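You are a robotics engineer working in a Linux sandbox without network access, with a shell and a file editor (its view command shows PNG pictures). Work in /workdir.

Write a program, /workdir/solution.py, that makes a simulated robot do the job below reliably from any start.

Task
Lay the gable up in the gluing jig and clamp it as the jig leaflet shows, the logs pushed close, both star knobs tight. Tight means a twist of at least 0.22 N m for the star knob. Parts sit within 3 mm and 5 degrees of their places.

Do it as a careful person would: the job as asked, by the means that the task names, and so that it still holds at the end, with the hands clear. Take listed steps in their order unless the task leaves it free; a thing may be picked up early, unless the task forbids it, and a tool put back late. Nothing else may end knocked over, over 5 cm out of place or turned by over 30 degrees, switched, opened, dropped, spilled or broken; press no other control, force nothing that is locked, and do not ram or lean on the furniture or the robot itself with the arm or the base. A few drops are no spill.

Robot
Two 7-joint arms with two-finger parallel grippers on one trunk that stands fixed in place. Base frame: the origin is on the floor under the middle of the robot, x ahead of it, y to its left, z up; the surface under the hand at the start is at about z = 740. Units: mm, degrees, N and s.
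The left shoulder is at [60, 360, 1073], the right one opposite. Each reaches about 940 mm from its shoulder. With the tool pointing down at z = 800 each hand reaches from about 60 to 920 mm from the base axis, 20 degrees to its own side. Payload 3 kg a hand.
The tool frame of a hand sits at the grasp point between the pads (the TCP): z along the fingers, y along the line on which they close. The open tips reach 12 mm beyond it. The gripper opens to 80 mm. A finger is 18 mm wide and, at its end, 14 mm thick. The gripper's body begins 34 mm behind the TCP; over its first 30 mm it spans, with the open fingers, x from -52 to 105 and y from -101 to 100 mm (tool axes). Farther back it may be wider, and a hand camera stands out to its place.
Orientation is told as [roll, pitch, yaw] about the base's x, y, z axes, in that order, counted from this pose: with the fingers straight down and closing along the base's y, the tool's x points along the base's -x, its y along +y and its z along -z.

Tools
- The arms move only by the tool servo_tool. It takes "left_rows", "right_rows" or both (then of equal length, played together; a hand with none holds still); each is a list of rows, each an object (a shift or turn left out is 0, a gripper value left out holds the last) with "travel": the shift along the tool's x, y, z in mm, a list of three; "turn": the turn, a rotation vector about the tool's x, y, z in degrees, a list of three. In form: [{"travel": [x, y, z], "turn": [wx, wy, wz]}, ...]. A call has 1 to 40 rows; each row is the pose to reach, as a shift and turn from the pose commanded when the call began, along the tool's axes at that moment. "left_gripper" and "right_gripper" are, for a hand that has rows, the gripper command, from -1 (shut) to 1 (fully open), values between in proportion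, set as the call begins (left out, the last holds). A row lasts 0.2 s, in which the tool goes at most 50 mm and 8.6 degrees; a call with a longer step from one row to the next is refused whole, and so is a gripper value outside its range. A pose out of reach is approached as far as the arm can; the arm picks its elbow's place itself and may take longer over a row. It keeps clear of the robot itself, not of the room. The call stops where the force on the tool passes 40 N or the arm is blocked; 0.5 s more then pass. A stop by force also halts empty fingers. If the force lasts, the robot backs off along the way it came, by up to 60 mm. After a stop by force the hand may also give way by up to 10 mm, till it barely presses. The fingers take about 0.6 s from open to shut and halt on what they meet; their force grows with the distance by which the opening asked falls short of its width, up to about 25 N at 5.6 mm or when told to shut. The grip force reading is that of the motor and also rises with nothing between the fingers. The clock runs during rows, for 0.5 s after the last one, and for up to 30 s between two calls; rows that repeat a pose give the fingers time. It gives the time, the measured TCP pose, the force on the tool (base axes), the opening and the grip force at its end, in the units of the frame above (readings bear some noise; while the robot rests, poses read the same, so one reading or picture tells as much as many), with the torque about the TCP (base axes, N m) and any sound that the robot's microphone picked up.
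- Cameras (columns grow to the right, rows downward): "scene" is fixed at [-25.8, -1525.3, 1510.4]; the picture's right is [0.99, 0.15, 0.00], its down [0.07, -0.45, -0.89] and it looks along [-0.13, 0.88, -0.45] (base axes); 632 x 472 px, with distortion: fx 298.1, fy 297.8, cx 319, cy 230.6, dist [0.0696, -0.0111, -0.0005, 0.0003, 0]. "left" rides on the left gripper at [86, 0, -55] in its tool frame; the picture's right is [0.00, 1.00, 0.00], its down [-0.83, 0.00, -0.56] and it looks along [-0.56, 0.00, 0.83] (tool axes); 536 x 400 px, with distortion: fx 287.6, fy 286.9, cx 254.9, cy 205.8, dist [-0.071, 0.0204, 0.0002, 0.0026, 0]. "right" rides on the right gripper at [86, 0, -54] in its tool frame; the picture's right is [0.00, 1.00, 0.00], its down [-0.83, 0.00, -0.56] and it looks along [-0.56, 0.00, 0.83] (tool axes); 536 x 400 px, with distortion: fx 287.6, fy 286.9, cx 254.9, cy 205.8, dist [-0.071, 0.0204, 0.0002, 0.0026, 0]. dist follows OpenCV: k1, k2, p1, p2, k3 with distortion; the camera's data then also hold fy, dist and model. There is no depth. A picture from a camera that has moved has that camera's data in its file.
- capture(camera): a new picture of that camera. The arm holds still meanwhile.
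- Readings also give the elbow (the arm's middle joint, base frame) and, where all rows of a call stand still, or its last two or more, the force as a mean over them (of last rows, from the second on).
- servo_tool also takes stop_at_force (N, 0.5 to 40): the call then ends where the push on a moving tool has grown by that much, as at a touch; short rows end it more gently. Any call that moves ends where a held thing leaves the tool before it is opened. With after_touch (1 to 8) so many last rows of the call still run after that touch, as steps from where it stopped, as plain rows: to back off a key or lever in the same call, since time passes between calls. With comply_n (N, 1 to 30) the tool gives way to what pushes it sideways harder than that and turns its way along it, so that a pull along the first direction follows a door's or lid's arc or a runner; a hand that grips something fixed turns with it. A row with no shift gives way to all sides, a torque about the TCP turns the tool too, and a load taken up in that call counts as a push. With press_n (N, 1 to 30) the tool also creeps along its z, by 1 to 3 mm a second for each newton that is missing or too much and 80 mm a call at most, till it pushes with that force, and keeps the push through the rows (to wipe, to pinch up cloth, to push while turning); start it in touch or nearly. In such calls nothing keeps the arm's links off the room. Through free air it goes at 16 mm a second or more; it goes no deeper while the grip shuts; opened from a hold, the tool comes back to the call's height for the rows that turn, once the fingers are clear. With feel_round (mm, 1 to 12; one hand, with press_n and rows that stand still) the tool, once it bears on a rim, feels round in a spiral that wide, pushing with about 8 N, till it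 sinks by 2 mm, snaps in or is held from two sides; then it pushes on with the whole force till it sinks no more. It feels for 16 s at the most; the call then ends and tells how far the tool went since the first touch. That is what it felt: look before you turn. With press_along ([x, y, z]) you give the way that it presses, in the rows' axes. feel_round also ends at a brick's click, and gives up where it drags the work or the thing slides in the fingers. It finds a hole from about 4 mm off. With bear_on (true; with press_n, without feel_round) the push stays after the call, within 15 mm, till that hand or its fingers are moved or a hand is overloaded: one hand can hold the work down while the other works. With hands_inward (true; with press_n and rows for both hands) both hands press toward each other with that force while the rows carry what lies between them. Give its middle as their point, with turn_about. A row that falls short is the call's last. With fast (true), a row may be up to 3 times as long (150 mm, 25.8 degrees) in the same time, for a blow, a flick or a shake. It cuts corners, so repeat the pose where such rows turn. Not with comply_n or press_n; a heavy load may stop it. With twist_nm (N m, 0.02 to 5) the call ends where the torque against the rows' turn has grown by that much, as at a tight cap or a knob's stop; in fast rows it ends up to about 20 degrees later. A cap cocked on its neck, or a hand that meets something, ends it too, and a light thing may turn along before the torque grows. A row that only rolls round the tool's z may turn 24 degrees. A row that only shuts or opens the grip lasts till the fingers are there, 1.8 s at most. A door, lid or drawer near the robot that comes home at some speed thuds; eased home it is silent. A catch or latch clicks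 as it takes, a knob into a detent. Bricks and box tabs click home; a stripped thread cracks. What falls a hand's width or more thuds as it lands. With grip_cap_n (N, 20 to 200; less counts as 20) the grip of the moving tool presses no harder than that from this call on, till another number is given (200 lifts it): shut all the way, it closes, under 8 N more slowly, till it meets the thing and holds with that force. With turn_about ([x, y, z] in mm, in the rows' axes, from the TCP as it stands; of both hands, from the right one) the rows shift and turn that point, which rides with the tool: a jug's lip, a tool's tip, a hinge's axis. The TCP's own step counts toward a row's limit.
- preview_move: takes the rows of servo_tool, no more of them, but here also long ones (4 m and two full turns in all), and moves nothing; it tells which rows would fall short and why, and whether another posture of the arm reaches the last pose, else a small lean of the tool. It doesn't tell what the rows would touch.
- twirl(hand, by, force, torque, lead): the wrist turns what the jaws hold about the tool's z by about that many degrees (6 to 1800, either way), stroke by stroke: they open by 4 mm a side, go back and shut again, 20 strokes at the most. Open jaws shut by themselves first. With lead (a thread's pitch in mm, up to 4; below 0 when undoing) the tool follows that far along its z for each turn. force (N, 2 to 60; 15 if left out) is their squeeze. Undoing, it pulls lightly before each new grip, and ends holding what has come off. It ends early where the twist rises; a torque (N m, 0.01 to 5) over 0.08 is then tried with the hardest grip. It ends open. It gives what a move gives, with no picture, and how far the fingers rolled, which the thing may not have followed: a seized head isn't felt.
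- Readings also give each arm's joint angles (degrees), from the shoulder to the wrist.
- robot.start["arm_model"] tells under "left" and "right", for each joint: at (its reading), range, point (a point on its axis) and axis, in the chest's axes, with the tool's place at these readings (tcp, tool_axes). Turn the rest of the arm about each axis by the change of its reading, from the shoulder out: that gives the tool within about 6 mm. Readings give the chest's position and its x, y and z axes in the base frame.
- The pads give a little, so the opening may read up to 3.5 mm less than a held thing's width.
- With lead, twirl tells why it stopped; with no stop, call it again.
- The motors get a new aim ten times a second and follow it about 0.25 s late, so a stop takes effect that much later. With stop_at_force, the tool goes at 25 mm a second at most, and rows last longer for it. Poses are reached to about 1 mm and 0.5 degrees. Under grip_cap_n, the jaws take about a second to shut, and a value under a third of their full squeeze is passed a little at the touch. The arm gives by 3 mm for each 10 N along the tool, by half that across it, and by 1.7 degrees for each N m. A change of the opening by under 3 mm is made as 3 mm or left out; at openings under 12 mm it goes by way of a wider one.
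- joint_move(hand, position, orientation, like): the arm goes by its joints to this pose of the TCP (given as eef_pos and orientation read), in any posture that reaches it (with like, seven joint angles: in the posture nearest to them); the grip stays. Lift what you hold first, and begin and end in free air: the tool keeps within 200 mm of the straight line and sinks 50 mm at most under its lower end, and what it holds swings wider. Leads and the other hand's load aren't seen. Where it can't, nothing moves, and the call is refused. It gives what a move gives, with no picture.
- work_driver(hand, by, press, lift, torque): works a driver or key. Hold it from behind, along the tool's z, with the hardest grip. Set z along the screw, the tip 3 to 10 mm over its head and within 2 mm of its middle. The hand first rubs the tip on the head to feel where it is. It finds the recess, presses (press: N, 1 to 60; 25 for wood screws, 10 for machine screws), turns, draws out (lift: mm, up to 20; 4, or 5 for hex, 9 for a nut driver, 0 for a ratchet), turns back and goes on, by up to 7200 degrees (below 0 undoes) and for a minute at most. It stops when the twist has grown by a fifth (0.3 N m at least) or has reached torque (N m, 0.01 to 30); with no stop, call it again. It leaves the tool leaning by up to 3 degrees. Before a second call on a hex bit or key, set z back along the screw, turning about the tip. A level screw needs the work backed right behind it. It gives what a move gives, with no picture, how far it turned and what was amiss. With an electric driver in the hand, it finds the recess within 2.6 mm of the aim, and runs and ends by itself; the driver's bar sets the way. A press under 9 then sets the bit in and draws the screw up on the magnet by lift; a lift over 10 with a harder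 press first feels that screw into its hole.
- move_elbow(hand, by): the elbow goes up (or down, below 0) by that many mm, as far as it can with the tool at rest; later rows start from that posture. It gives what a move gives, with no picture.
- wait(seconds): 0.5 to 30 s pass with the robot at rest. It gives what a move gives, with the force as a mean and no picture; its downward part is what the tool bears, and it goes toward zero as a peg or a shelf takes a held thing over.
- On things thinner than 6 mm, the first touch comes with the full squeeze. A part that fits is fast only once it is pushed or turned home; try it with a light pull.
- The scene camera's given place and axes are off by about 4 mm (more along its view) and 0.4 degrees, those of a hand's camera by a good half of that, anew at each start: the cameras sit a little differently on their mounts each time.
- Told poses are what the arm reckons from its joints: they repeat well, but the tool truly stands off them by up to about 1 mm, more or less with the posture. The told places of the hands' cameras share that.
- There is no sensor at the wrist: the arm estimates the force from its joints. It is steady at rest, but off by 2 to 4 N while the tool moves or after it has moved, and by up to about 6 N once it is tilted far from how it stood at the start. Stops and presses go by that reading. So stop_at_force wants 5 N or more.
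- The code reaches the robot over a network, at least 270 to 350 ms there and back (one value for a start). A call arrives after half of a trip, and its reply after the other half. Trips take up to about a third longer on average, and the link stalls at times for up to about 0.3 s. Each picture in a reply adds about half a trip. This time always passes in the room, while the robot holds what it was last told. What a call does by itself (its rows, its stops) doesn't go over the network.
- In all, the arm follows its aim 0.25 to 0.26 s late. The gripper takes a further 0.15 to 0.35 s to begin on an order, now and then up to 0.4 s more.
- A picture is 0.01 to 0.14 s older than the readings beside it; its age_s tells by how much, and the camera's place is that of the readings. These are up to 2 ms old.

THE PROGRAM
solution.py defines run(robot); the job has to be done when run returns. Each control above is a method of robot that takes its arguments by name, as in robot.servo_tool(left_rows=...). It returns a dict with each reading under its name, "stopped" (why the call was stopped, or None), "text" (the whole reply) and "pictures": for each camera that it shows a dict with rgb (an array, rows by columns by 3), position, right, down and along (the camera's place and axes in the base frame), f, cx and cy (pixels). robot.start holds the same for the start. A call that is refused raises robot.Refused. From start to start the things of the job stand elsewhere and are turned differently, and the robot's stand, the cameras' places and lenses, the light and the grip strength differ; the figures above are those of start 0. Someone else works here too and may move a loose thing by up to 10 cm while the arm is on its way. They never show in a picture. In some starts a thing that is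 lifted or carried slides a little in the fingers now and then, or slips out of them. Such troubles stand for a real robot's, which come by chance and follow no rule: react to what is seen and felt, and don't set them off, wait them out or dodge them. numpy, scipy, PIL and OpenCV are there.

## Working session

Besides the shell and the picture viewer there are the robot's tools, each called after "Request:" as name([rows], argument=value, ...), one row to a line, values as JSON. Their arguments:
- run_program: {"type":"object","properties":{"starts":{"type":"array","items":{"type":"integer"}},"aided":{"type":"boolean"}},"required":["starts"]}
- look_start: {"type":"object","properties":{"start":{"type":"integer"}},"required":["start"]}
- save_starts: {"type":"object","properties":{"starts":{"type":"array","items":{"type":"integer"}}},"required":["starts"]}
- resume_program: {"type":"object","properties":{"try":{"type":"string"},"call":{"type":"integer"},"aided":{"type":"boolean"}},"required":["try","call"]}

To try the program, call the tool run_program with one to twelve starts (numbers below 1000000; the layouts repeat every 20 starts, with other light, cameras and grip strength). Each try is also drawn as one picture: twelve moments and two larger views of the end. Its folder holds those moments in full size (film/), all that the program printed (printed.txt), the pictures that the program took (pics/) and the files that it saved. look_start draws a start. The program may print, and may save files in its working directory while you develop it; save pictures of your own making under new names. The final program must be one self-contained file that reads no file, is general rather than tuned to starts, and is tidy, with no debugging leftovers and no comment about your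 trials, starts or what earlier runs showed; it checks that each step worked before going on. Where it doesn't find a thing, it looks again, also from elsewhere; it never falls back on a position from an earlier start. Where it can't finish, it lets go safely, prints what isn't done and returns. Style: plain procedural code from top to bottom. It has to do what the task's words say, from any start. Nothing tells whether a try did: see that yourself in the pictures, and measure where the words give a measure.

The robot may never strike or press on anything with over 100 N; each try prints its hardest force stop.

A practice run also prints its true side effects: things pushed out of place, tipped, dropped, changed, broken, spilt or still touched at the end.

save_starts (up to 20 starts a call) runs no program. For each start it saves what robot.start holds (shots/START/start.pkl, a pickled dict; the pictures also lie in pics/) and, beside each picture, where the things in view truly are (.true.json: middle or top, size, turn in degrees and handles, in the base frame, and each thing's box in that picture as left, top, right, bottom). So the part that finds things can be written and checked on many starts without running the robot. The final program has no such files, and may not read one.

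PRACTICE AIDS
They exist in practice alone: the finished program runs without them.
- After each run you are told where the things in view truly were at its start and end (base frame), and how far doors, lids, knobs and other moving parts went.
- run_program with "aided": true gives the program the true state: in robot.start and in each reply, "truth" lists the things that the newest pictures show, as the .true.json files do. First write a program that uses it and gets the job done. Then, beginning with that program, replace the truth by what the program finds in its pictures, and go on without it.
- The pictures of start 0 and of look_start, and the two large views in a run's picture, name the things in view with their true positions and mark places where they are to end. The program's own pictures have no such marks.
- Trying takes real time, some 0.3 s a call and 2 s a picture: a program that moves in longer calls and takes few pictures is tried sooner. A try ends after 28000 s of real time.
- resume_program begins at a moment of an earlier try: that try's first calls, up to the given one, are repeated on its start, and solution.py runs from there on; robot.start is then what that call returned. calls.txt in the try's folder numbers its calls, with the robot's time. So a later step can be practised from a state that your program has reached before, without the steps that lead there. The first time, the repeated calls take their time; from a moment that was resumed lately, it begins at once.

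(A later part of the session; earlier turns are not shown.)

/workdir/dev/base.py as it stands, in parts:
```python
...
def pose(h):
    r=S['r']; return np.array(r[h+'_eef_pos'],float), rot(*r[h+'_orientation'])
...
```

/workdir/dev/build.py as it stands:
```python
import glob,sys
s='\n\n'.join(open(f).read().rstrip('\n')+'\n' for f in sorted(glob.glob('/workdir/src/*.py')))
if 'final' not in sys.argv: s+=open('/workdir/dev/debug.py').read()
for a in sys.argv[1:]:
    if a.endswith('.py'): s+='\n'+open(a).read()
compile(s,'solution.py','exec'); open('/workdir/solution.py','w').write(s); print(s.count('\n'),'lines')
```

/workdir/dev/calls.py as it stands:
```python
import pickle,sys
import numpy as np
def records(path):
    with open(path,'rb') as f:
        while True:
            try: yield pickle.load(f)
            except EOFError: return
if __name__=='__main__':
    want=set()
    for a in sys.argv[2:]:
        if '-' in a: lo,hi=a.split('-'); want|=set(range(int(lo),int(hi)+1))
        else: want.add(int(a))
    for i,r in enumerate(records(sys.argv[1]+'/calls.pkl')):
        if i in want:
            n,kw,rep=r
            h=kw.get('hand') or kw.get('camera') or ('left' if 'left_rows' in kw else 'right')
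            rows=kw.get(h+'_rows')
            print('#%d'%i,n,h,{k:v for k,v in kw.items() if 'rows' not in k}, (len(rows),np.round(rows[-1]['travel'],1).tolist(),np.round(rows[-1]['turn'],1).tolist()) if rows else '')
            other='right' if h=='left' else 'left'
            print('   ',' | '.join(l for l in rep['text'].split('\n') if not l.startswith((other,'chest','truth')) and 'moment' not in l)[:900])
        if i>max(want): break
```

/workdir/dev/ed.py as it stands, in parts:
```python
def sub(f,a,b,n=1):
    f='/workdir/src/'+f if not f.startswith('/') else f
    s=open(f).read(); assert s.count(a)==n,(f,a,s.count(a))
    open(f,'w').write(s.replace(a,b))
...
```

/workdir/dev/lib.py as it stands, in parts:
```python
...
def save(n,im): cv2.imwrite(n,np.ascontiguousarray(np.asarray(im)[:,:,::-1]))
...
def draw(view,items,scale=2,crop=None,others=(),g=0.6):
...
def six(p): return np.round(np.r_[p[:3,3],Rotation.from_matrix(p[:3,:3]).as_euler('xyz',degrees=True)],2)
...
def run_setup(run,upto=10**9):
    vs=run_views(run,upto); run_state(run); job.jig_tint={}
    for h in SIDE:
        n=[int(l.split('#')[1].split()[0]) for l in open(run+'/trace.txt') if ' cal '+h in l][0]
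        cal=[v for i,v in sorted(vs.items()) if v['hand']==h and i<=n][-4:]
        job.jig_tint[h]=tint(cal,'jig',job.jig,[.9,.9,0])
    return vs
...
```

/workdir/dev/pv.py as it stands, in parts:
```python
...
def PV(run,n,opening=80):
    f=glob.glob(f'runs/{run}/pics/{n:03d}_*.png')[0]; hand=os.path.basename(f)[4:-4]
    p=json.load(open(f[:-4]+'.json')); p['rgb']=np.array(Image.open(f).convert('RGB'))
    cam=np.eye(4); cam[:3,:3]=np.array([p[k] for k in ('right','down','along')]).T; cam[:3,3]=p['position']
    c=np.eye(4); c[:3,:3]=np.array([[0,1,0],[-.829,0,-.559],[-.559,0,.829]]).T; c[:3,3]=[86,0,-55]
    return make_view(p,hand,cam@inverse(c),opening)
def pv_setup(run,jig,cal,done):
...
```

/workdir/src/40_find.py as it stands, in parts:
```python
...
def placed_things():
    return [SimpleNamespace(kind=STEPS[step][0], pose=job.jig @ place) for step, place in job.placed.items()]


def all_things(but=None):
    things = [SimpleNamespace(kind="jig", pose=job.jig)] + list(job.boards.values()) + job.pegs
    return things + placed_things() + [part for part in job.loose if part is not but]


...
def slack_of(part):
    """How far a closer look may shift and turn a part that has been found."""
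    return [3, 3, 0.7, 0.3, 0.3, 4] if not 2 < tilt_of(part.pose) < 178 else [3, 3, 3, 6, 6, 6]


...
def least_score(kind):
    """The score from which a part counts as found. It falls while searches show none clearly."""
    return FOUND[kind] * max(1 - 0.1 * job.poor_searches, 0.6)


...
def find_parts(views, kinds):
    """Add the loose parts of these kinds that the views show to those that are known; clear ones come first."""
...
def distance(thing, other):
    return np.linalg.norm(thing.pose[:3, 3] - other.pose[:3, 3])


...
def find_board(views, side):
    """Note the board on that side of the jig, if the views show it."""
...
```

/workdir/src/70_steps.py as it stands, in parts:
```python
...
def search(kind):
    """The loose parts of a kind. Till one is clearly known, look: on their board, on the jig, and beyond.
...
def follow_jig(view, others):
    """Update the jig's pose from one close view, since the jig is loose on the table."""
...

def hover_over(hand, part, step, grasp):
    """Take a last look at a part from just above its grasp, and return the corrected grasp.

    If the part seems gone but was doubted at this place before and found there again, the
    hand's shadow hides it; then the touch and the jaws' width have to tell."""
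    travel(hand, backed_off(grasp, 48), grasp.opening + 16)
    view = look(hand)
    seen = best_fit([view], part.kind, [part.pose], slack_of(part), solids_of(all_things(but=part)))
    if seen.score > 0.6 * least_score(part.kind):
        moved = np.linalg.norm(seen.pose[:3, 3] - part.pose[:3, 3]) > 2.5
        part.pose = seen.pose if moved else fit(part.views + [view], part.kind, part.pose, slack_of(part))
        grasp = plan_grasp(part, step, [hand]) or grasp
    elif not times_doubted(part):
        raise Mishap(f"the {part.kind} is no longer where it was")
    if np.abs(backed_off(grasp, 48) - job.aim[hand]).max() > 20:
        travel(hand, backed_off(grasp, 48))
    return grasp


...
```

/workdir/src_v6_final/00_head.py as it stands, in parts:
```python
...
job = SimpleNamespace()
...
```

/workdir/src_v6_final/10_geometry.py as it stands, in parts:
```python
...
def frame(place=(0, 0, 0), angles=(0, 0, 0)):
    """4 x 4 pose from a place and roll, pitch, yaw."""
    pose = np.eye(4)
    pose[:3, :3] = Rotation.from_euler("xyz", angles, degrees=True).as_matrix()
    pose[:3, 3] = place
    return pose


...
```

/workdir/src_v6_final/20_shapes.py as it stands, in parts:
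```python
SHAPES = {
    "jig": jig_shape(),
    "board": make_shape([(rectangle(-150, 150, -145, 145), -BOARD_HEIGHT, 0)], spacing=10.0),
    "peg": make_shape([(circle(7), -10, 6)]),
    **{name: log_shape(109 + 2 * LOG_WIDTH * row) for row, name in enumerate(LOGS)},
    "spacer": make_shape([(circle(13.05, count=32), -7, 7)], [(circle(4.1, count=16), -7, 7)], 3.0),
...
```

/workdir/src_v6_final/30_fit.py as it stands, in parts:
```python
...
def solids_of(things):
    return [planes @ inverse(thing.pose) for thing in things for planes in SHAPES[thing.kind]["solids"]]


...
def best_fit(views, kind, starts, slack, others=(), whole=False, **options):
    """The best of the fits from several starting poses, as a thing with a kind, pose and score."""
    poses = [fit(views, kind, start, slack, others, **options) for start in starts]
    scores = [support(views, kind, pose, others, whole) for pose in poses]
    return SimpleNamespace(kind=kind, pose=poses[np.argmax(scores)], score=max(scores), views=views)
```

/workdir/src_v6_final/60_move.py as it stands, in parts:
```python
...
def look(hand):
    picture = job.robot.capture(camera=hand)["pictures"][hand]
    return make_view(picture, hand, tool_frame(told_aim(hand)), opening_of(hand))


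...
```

View /workdir/dev/m338a.png

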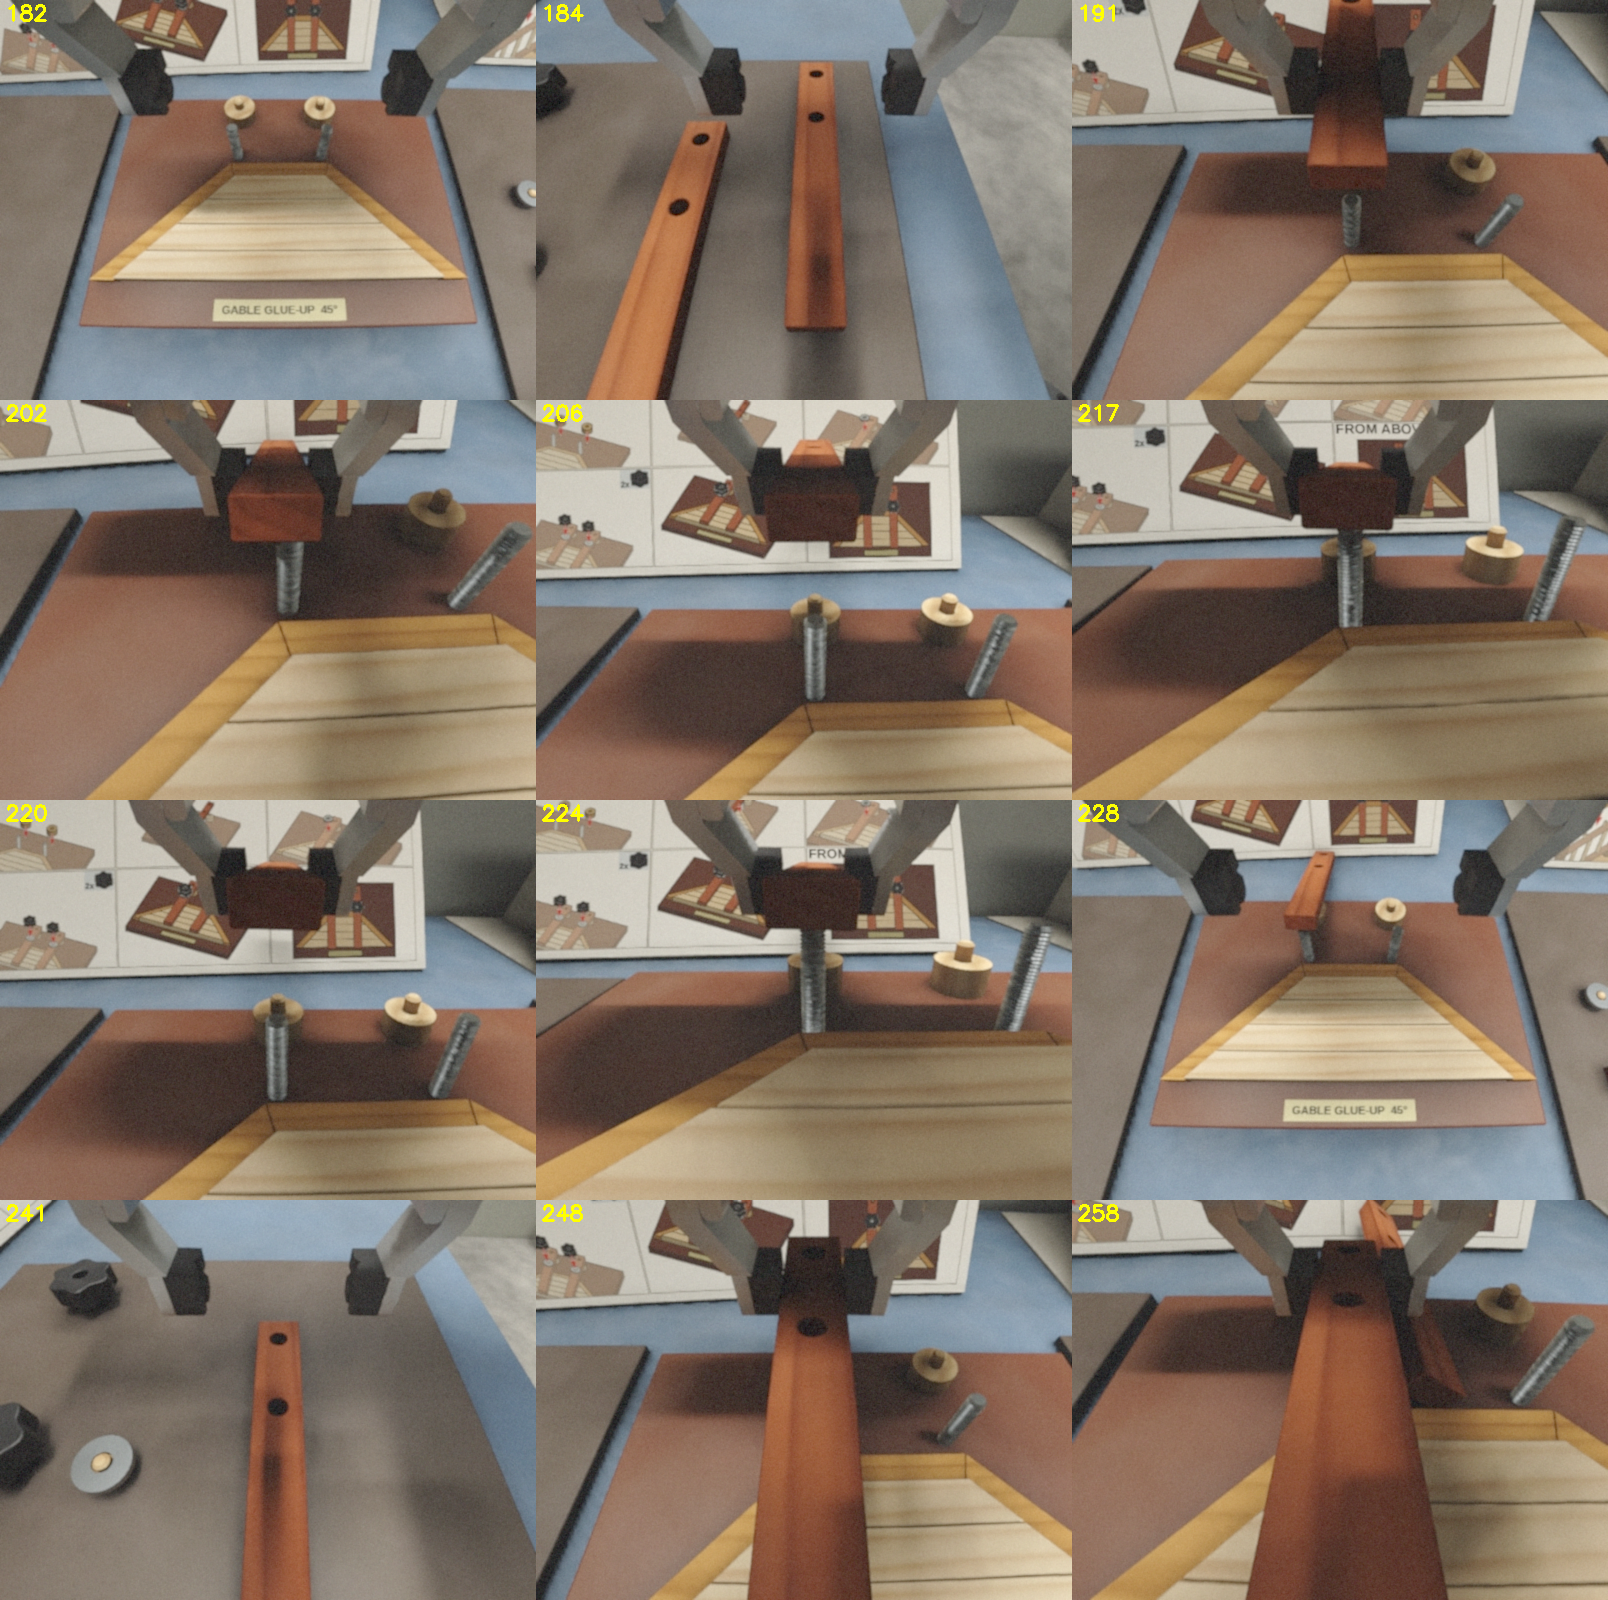

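View /workdir/dev/m338b.png

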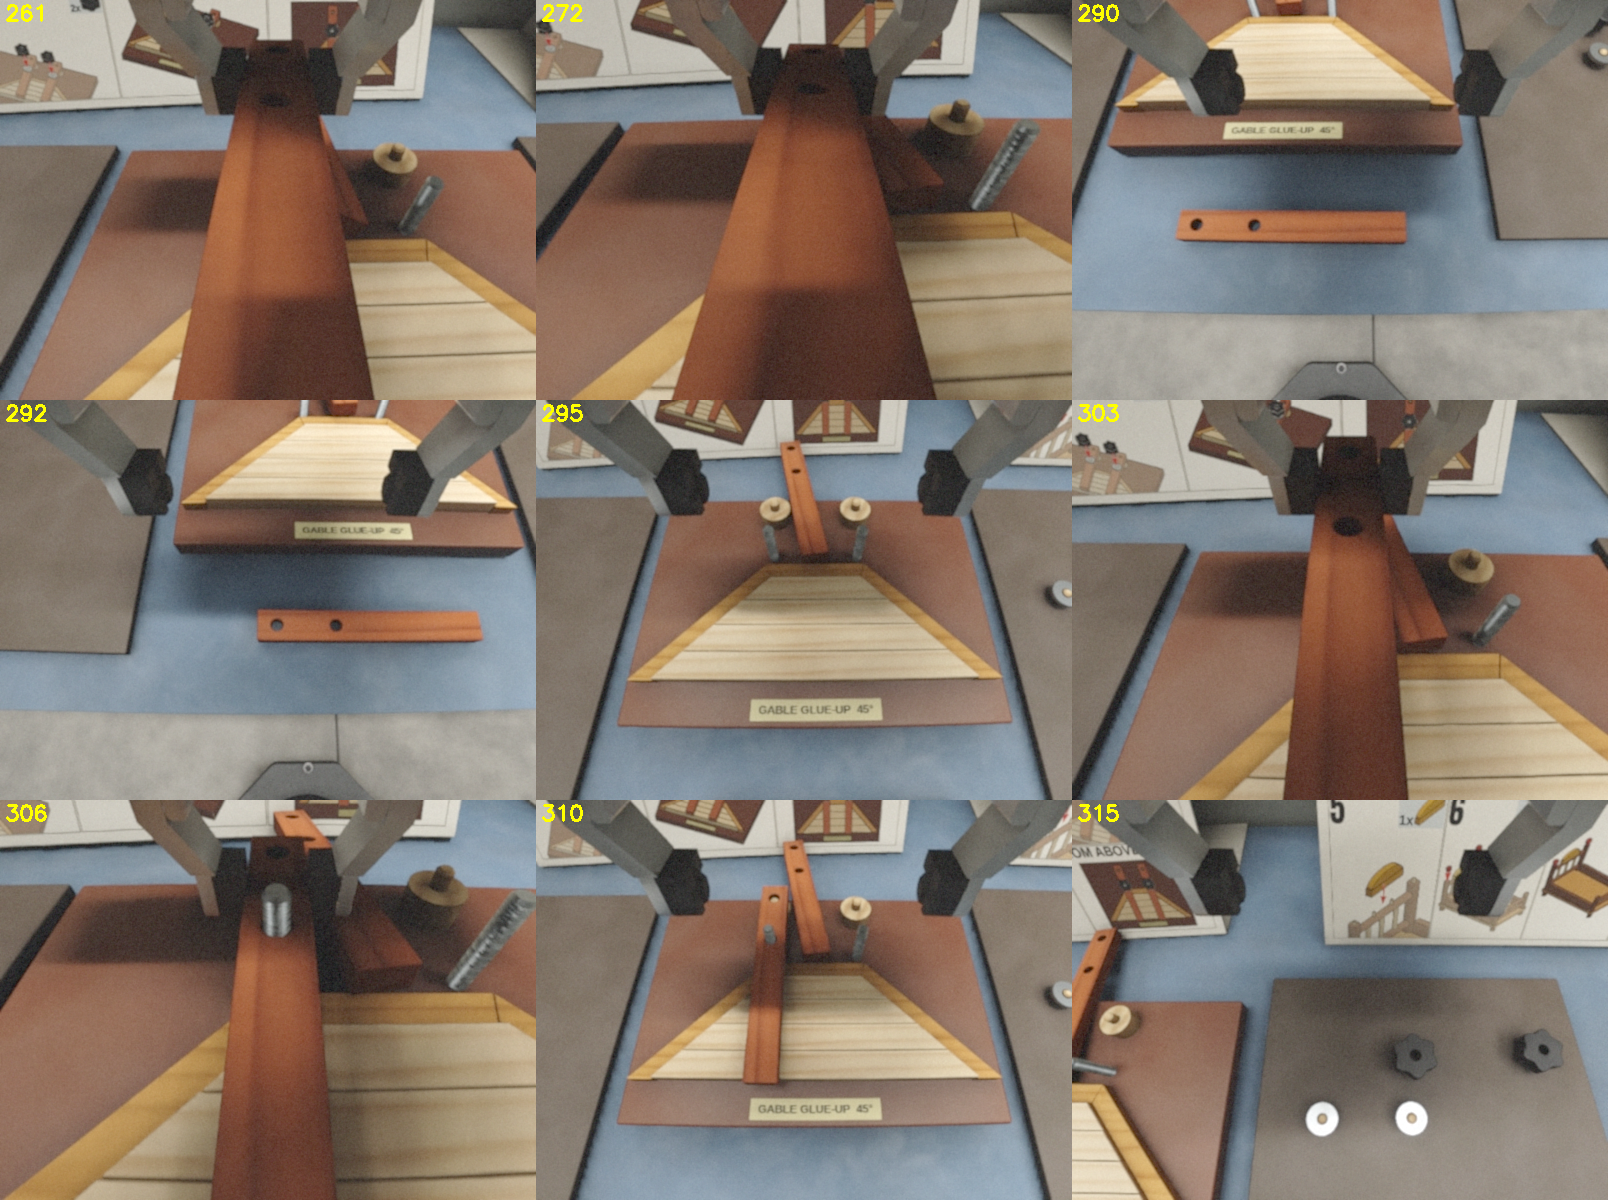

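```bash
cd /workdir && cat > /tmp/t338.py <<'E'
exec(open('dev/pv.py').read())
import time
R='045_start338'
pv_setup(R,(620,20),{'right':[6,9,11,14,16]},6)
follow_jig(PV(R,182),placed_things())
views=[PV(R,n) for n in (137,139,142,144)]
find_board(views,-1); find_parts(views,('bar',))
for p in job.loose: print(p.kind,six(p.pose),round(p.score,2))
part=min(job.loose,key=lambda p:p.pose[0,3])
v=PV(R,184,52)
others=solids_of(all_things(but=part))
seen=best_fit([v],'bar',[part.pose],slack_of(part),others); print('stay',six(seen.pose),seen.score)
t=time.time()
for s in range(-98,99,7):
    q=best_fit([v],'bar',[part.pose@frame((s,0,0))],slack_of(part),others); print(s,six(q.pose)[[0,1,5]],round(q.score,2))
print(time.time()-t)
save('/tmp/a.png',np.hstack([draw(views[0],[('bar',p.pose) for p in job.loose],scale=1.5),draw(v,[('bar',seen.pose)],scale=1.5)]))
E
python /tmp/t338.py
```

```text
right 0.5731820711479676 [619.56  21.07 761.2    0.02   0.07   0.05]
bar [ 490.28 -264.06  754.97   -0.04    0.06  -89.99] 0.8
bar [ 550.24 -263.94  755.11    0.06    0.01  -90.  ] 0.72
stay [ 489.36 -263.68  755.07   -0.04    0.05  -89.97] 0.24242339750514216
-98 [ 490.66 -166.02  -90.74] 0.05
-91 [ 489.16 -172.39  -89.84] 0.06
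-84 [ 489.96 -179.61  -90.5 ] 0.11
-77 [ 489.06 -187.21  -89.77] 0.11
-70 [ 489.54 -194.58  -90.15] 0.13
-63 [ 489.52 -201.1   -90.16] 0.12
-56 [ 489.47 -207.48  -90.13] 0.16
-49 [ 489.45 -214.64  -90.1 ] 0.17
-42 [ 489.32 -221.71  -89.98] 0.17
-35 [ 489.37 -228.91  -90.03] 0.17
-28 [ 489.31 -236.4   -89.94] 0.18
-21 [ 489.35 -242.97  -89.97] 0.18
-14 [ 489.35 -249.23  -89.97] 0.21
-7 [ 489.32 -256.84  -89.91] 0.24
0 [ 489.36 -263.68  -89.97] 0.24
7 [ 489.34 -271.42  -89.92] 0.25
14 [ 489.35 -281.38  -89.92] 0.53
21 [ 489.37 -281.88  -89.93] 0.53
28 [ 489.36 -290.63  -89.97] 0.26
35 [ 489.37 -298.38  -89.98] 0.27
42 [ 489.38 -306.23  -89.94] 0.27
49 [ 489.38 -314.44  -89.95] 0.33
56 [ 489.4  -322.39  -89.96] 0.67
63 [ 489.4  -323.23  -89.94] 0.82
70 [ 489.4  -332.51  -89.94] 0.27
77 [ 489.4  -339.56  -89.93] 0.25
84 [ 489.42 -346.64  -89.94] 0.22
91 [ 489.43 -356.03  -89.92] 0.24
98 [ 489.45 -365.14  -89.92] 0.41
0.3175041675567627
```

View /tmp/a.png

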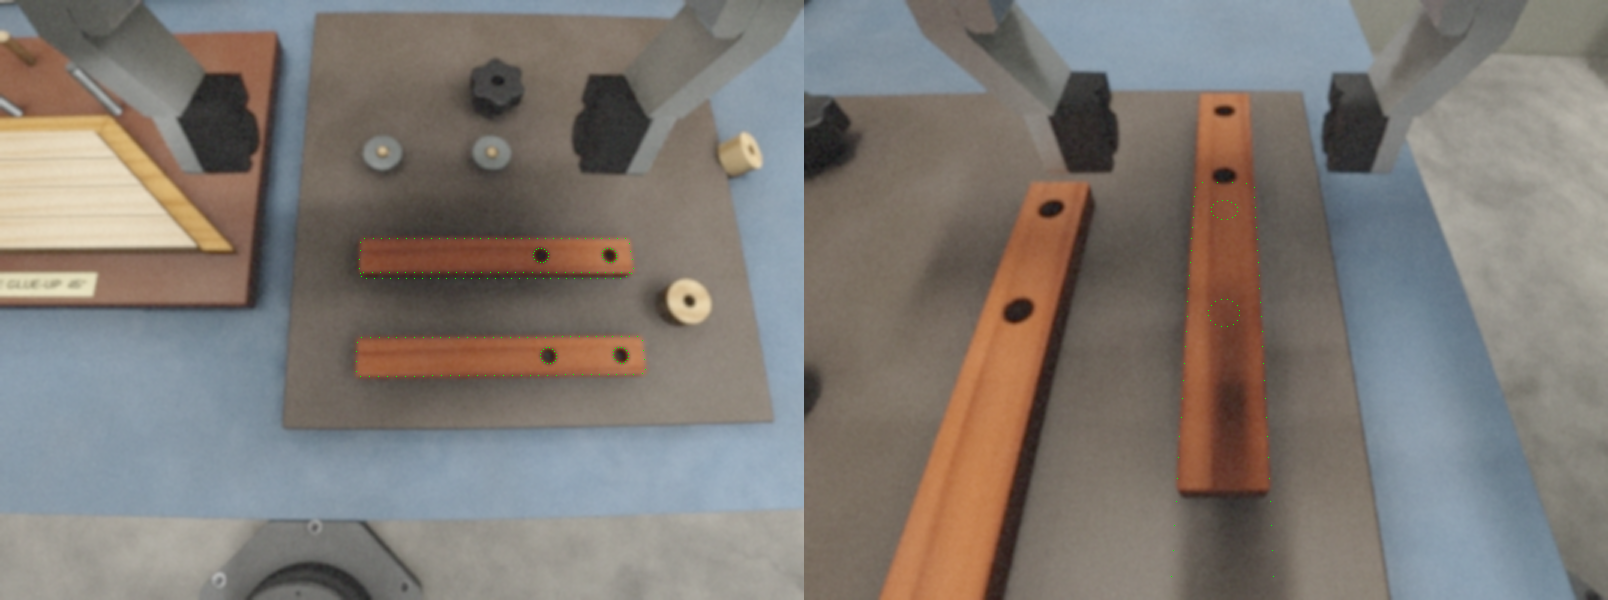

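```bash
cd /workdir && python - <<'E'
import sys; sys.path.insert(0,'dev')
from ed import *
sub('70_steps.py','''def hover_over(hand, part, step, grasp):''','''def has_slid(view, seen, others):
    """Whether a log or bar fits the view clearly better somewhere else along its length."""
    if SHAPES[seen.kind]["round"]:
        return False
    starts = [seen.pose @ frame((shift, 0, 0)) for shift in range(-102, 103, 6) if shift]
    best = best_fit([view], seen.kind, starts, slack_of(seen), others)
    return best.score > seen.score + 0.15 and distance(best, seen) > 4


def hover_over(hand, part, step, grasp):''')
sub('70_steps.py','''    view = look(hand)
    seen = best_fit([view], part.kind, [part.pose], slack_of(part), solids_of(all_things(but=part)))
    if seen.score > 0.6 * least_score(part.kind):
''','''    view, others = look(hand), solids_of(all_things(but=part))
    seen = best_fit([view], part.kind, [part.pose], slack_of(part), others)
    if seen.score > 0.6 * least_score(part.kind) and not has_slid(view, seen, others):
''')
E
ls -d runs/*/calls.pkl | cut -d/ -f2 | cut -c1-3 | uniq -c | tr '\n' ' '; grep -m3 ' grasp ' runs/042_start285/trace.txt
cat > dev/t_slid.py <<'E'
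exec(open('dev/lib.py').read())
import re
runs=[r for p in sys.argv[2:] for r in sorted(glob.glob(f'runs/{p}_start*')) if os.path.exists(r+'/calls.pkl')]
for run in runs[int(sys.argv[1])::2]:
    vs=run_setup(run)
    for l in open(run+'/trace.txt'):
        m=re.search(r'#(\d+) grasp (\w+ log|bar) (\w+) (\[.*?\])',l)
        if not m or int(m[1]) not in vs: continue
        v=vs[int(m[1])]; kind=m[2]; aim=eval(m[4])
        if v['opening']>75: continue
        T=[t for t in v['truth'] or [] if all(w in t['name'] for w in kind.split()) and 'size' in t and t['tilt']<3]
        if not T: continue
        t=min(T,key=lambda t:np.hypot(*(np.array(t['centre'][:2])-aim[:2])))
        if np.hypot(*(np.array(t['centre'][:2])-aim[:2]))>70: continue
        pose=frame(t['centre'],(0,0,t['yaw'])); sl=[3,3,.7,.3,.3,4]
        seen=best_fit([v],kind,[pose],sl); out=[]
        for s in (-90,-60,-35,-15,15,35,60,90):
            w=best_fit([v],kind,[seen.pose@frame((s,0,0))],sl)
            out.append('.' if w.score<.198 else '+' if has_slid(v,w,[]) else 'M')
        print(run[5:],m[1],kind.split()[0],'%.2f'%seen.score,'FALSE' if has_slid(v,seen,[]) else 'ok',''.join(out),flush=True)
E
export OMP_NUM_THREADS=1 OPENBLAS_NUM_THREADS=1; timeout 540 python dev/t_slid.py 0 042 037 035 023 > /tmp/s0 2>&1 & timeout 540 python dev/t_slid.py 1 042 037 035 023 > /tmp/s1 2>&1; wait; cat /tmp/s0 /tmp/s1 | wc -l; cat /tmp/s0 /tmp/s1 | awk '{print $6}' | fold -w1 | sort | uniq -c; cat /tmp/s0 /tmp/s1 | grep -E 'FALSE|M|Error' | head -50
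```

```text
      8 010       1 011       1 012       1 013      10 015       6 016       1 017       1 018       1 019       1 020       1 021       1 022      10 023       3 025       6 026      12 027       3 030      12 031       1 032       1 033       1 034      12 035       3 037       8 042   82 #34 grasp peak log left [323.3, 456.1, 764.5, 0.1, -12.1, -178.4] open 33.5 cost 5.08 
 124 #53 grasp upper log left [552.4, 305.9, 764.7, -0.0, 0.0, 89.5] open 33.5 cost 1.47 
 175 #73 grasp lower log right [330.0, 308.0, 764.2, 0.1, -0.0, -49.3] open 33.5 cost 5.11 
156
    969 +
    267 .
     12 M
042_start288 53 upper 0.74 ok .++M++++
042_start293 59 upper 0.70 ok .++M++++
042_start297 53 upper 0.76 ok .++M++++
035_start266 53 upper 0.82 ok .+MM++++
035_start270 53 upper 0.78 ok .++M+++.
035_start270 68 upper 0.75 ok +++M++++
035_start272 53 upper 0.69 ok ++MM++++
035_start284 65 upper 0.67 ok .++++M++
035_start265 73 lower 0.78 ok +++M++++
035_start269 80 upper 0.46 FALSE .+++++++
023_start184 80 upper 0.73 ok .++M++++
```

```bash
cd /workdir && cat > /tmp/tf.py <<'E'
exec(open('dev/lib.py').read())
rows=[]
for run,n,s in (('035_start269',80,0),('042_start288',53,-15),('035_start266',53,-35)):
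    vs=run_setup('runs/'+run,max(n,30)); v=vs[n]; kind='upper log'
    t=[t for t in v['truth'] if 'upper' in t['name']][0]; sl=[3,3,.7,.3,.3,4]
    true=best_fit([v],kind,[frame(t['centre'],(0,0,t['yaw']))],sl)
    seen=best_fit([v],kind,[true.pose@frame((s,0,0))],sl)
    best=best_fit([v],kind,[seen.pose@frame((x,0,0)) for x in range(-102,103,6) if x],sl)
    print(run,t['centre'],t['yaw'],t['tilt'],'true',six(true.pose)[:2],round(true.score,2),'seen',six(seen.pose)[:2],round(seen.score,2),'best',six(best.pose)[:2],round(best.score,2))
    rows.append(np.hstack([draw(v,[(kind,p.pose)],scale=1.2) for p in (seen,best)]))
save('/tmp/a.png',np.vstack(rows))
E
python /tmp/tf.py
```

```text
035_start269 [572.0, 70.0, 768.0] -87.0 0 true [571.04  70.69] 0.46 seen [571.04  70.66] 0.46 best [571.36  64.03] 0.71
042_start288 [540.0, 263.0, 756.0] -90.0 0 true [539.75 262.51] 0.74 seen [539.75 277.8 ] 0.5 best [539.7  258.67] 0.61
035_start266 [540.0, 413.0, 756.0] -90.0 0 true [540.11 412.65] 0.82 seen [540.22 446.44] 0.45 best [540.03 410.93] 0.54
```

View /tmp/a.png

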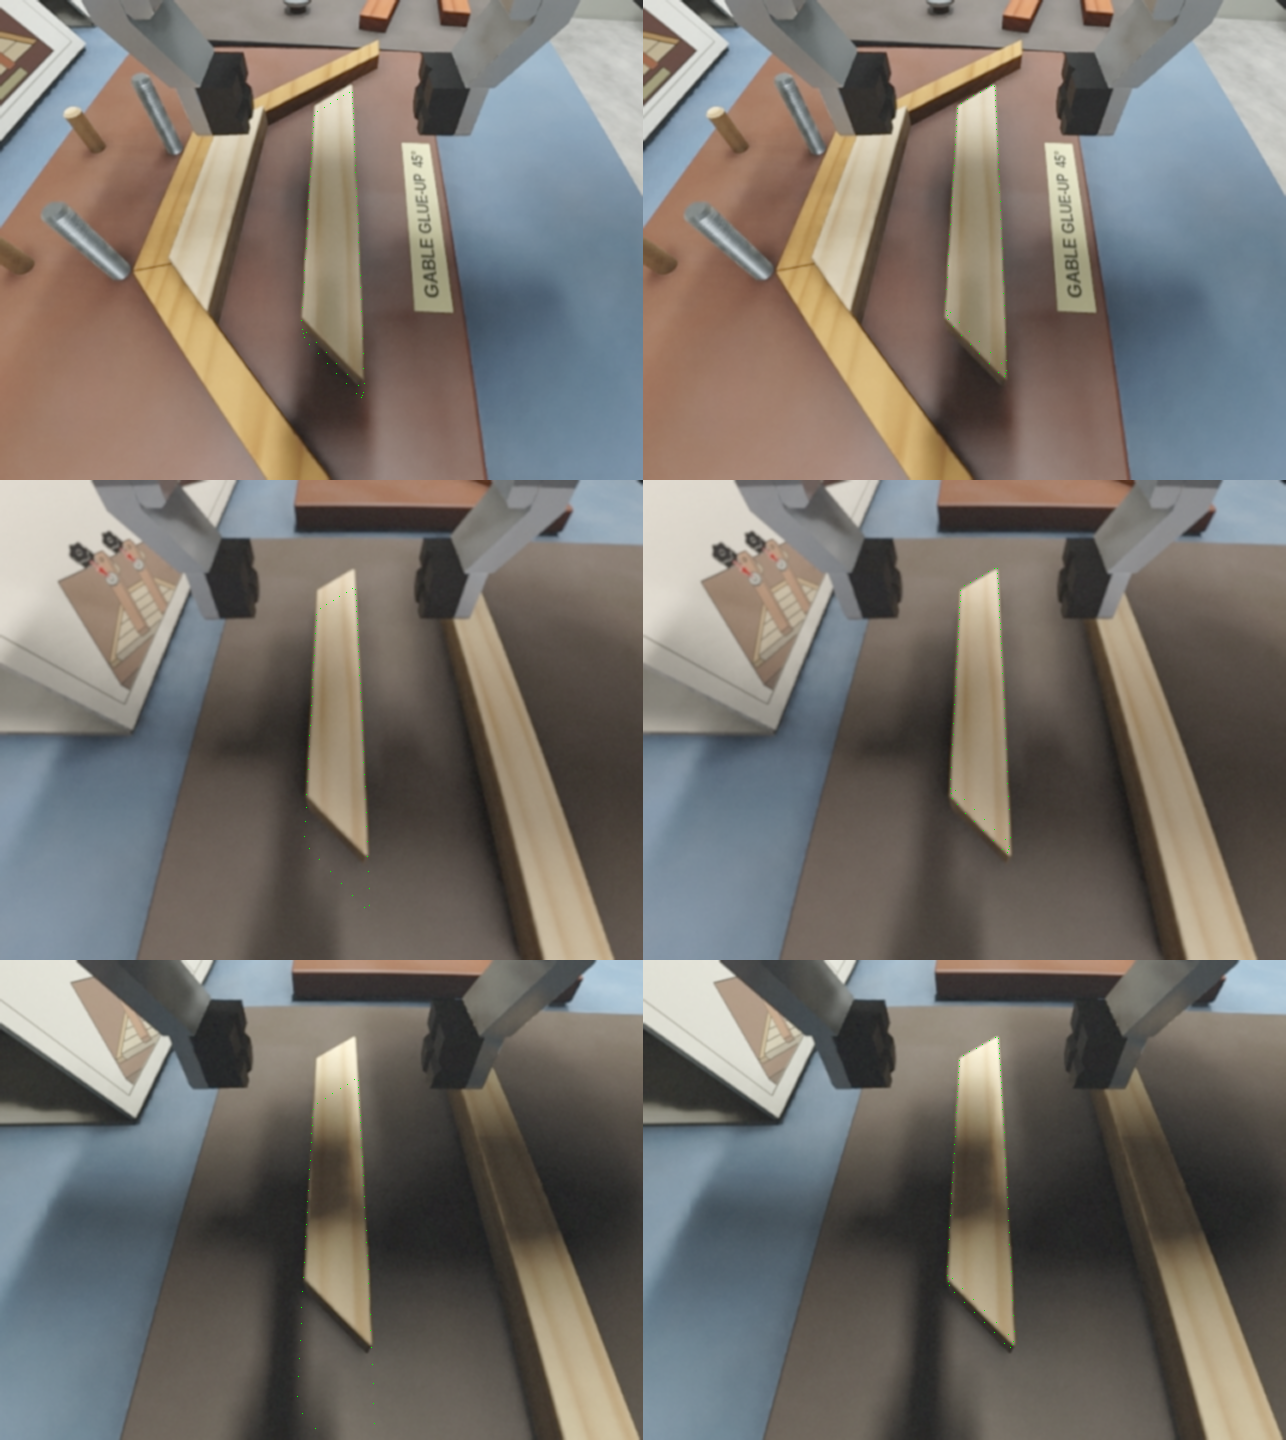

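```bash
cd /workdir && python - <<'E'
import sys; sys.path.insert(0,'dev')
from ed import *
sub('70_steps.py','for shift in range(-102, 103, 6) if shift]','for shift in range(-102, 103, 3)]')
E
export OMP_NUM_THREADS=1 OPENBLAS_NUM_THREADS=1; timeout 560 python dev/t_slid.py 0 042 037 035 > /tmp/s0 2>&1 & timeout 560 python dev/t_slid.py 1 042 037 035 > /tmp/s1 2>&1; wait; cat /tmp/s0 /tmp/s1 | wc -l; cat /tmp/s0 /tmp/s1 | awk '{print $6}' | fold -w1 | sort | uniq -c; cat /tmp/s0 /tmp/s1 | grep -E 'FALSE|M|Error' | head -50
```

```text
136
    861 +
    225 .
      2 M
035_start284 65 upper 0.67 ok .++++M++
035_start265 73 lower 0.78 ok +++M++++
035_start269 80 upper 0.46 FALSE .+++++++
```

```bash
cd /workdir && python dev/build.py final && awk 'length>120' solution.py | wc -l; diff dev/final_v7.py solution.py; cp solution.py dev/final_v8.py; md5sum solution.py
```

```text
1607 lines
0
1188a1189,1197
> def has_slid(view, seen, others):
>     """Whether a log or bar fits the view clearly better somewhere else along its length."""
>     if SHAPES[seen.kind]["round"]:
>         return False
>     starts = [seen.pose @ frame((shift, 0, 0)) for shift in range(-102, 103, 3)]
>     best = best_fit([view], seen.kind, starts, slack_of(seen), others)
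>     return best.score > seen.score + 0.15 and distance(best, seen) > 4
> 
> 
1195,1197c1204,1206
<     view = look(hand)
<     seen = best_fit([view], part.kind, [part.pose], slack_of(part), solids_of(all_things(but=part)))
<     if seen.score > 0.6 * least_score(part.kind):
---
>     view, others = look(hand), solids_of(all_things(but=part))
>     seen = best_fit([view], part.kind, [part.pose], slack_of(part), others)
>     if seen.score > 0.6 * least_score(part.kind) and not has_slid(view, seen, others):
e1b431aaeb20e979abf9e4d352d98159  solution.py
```

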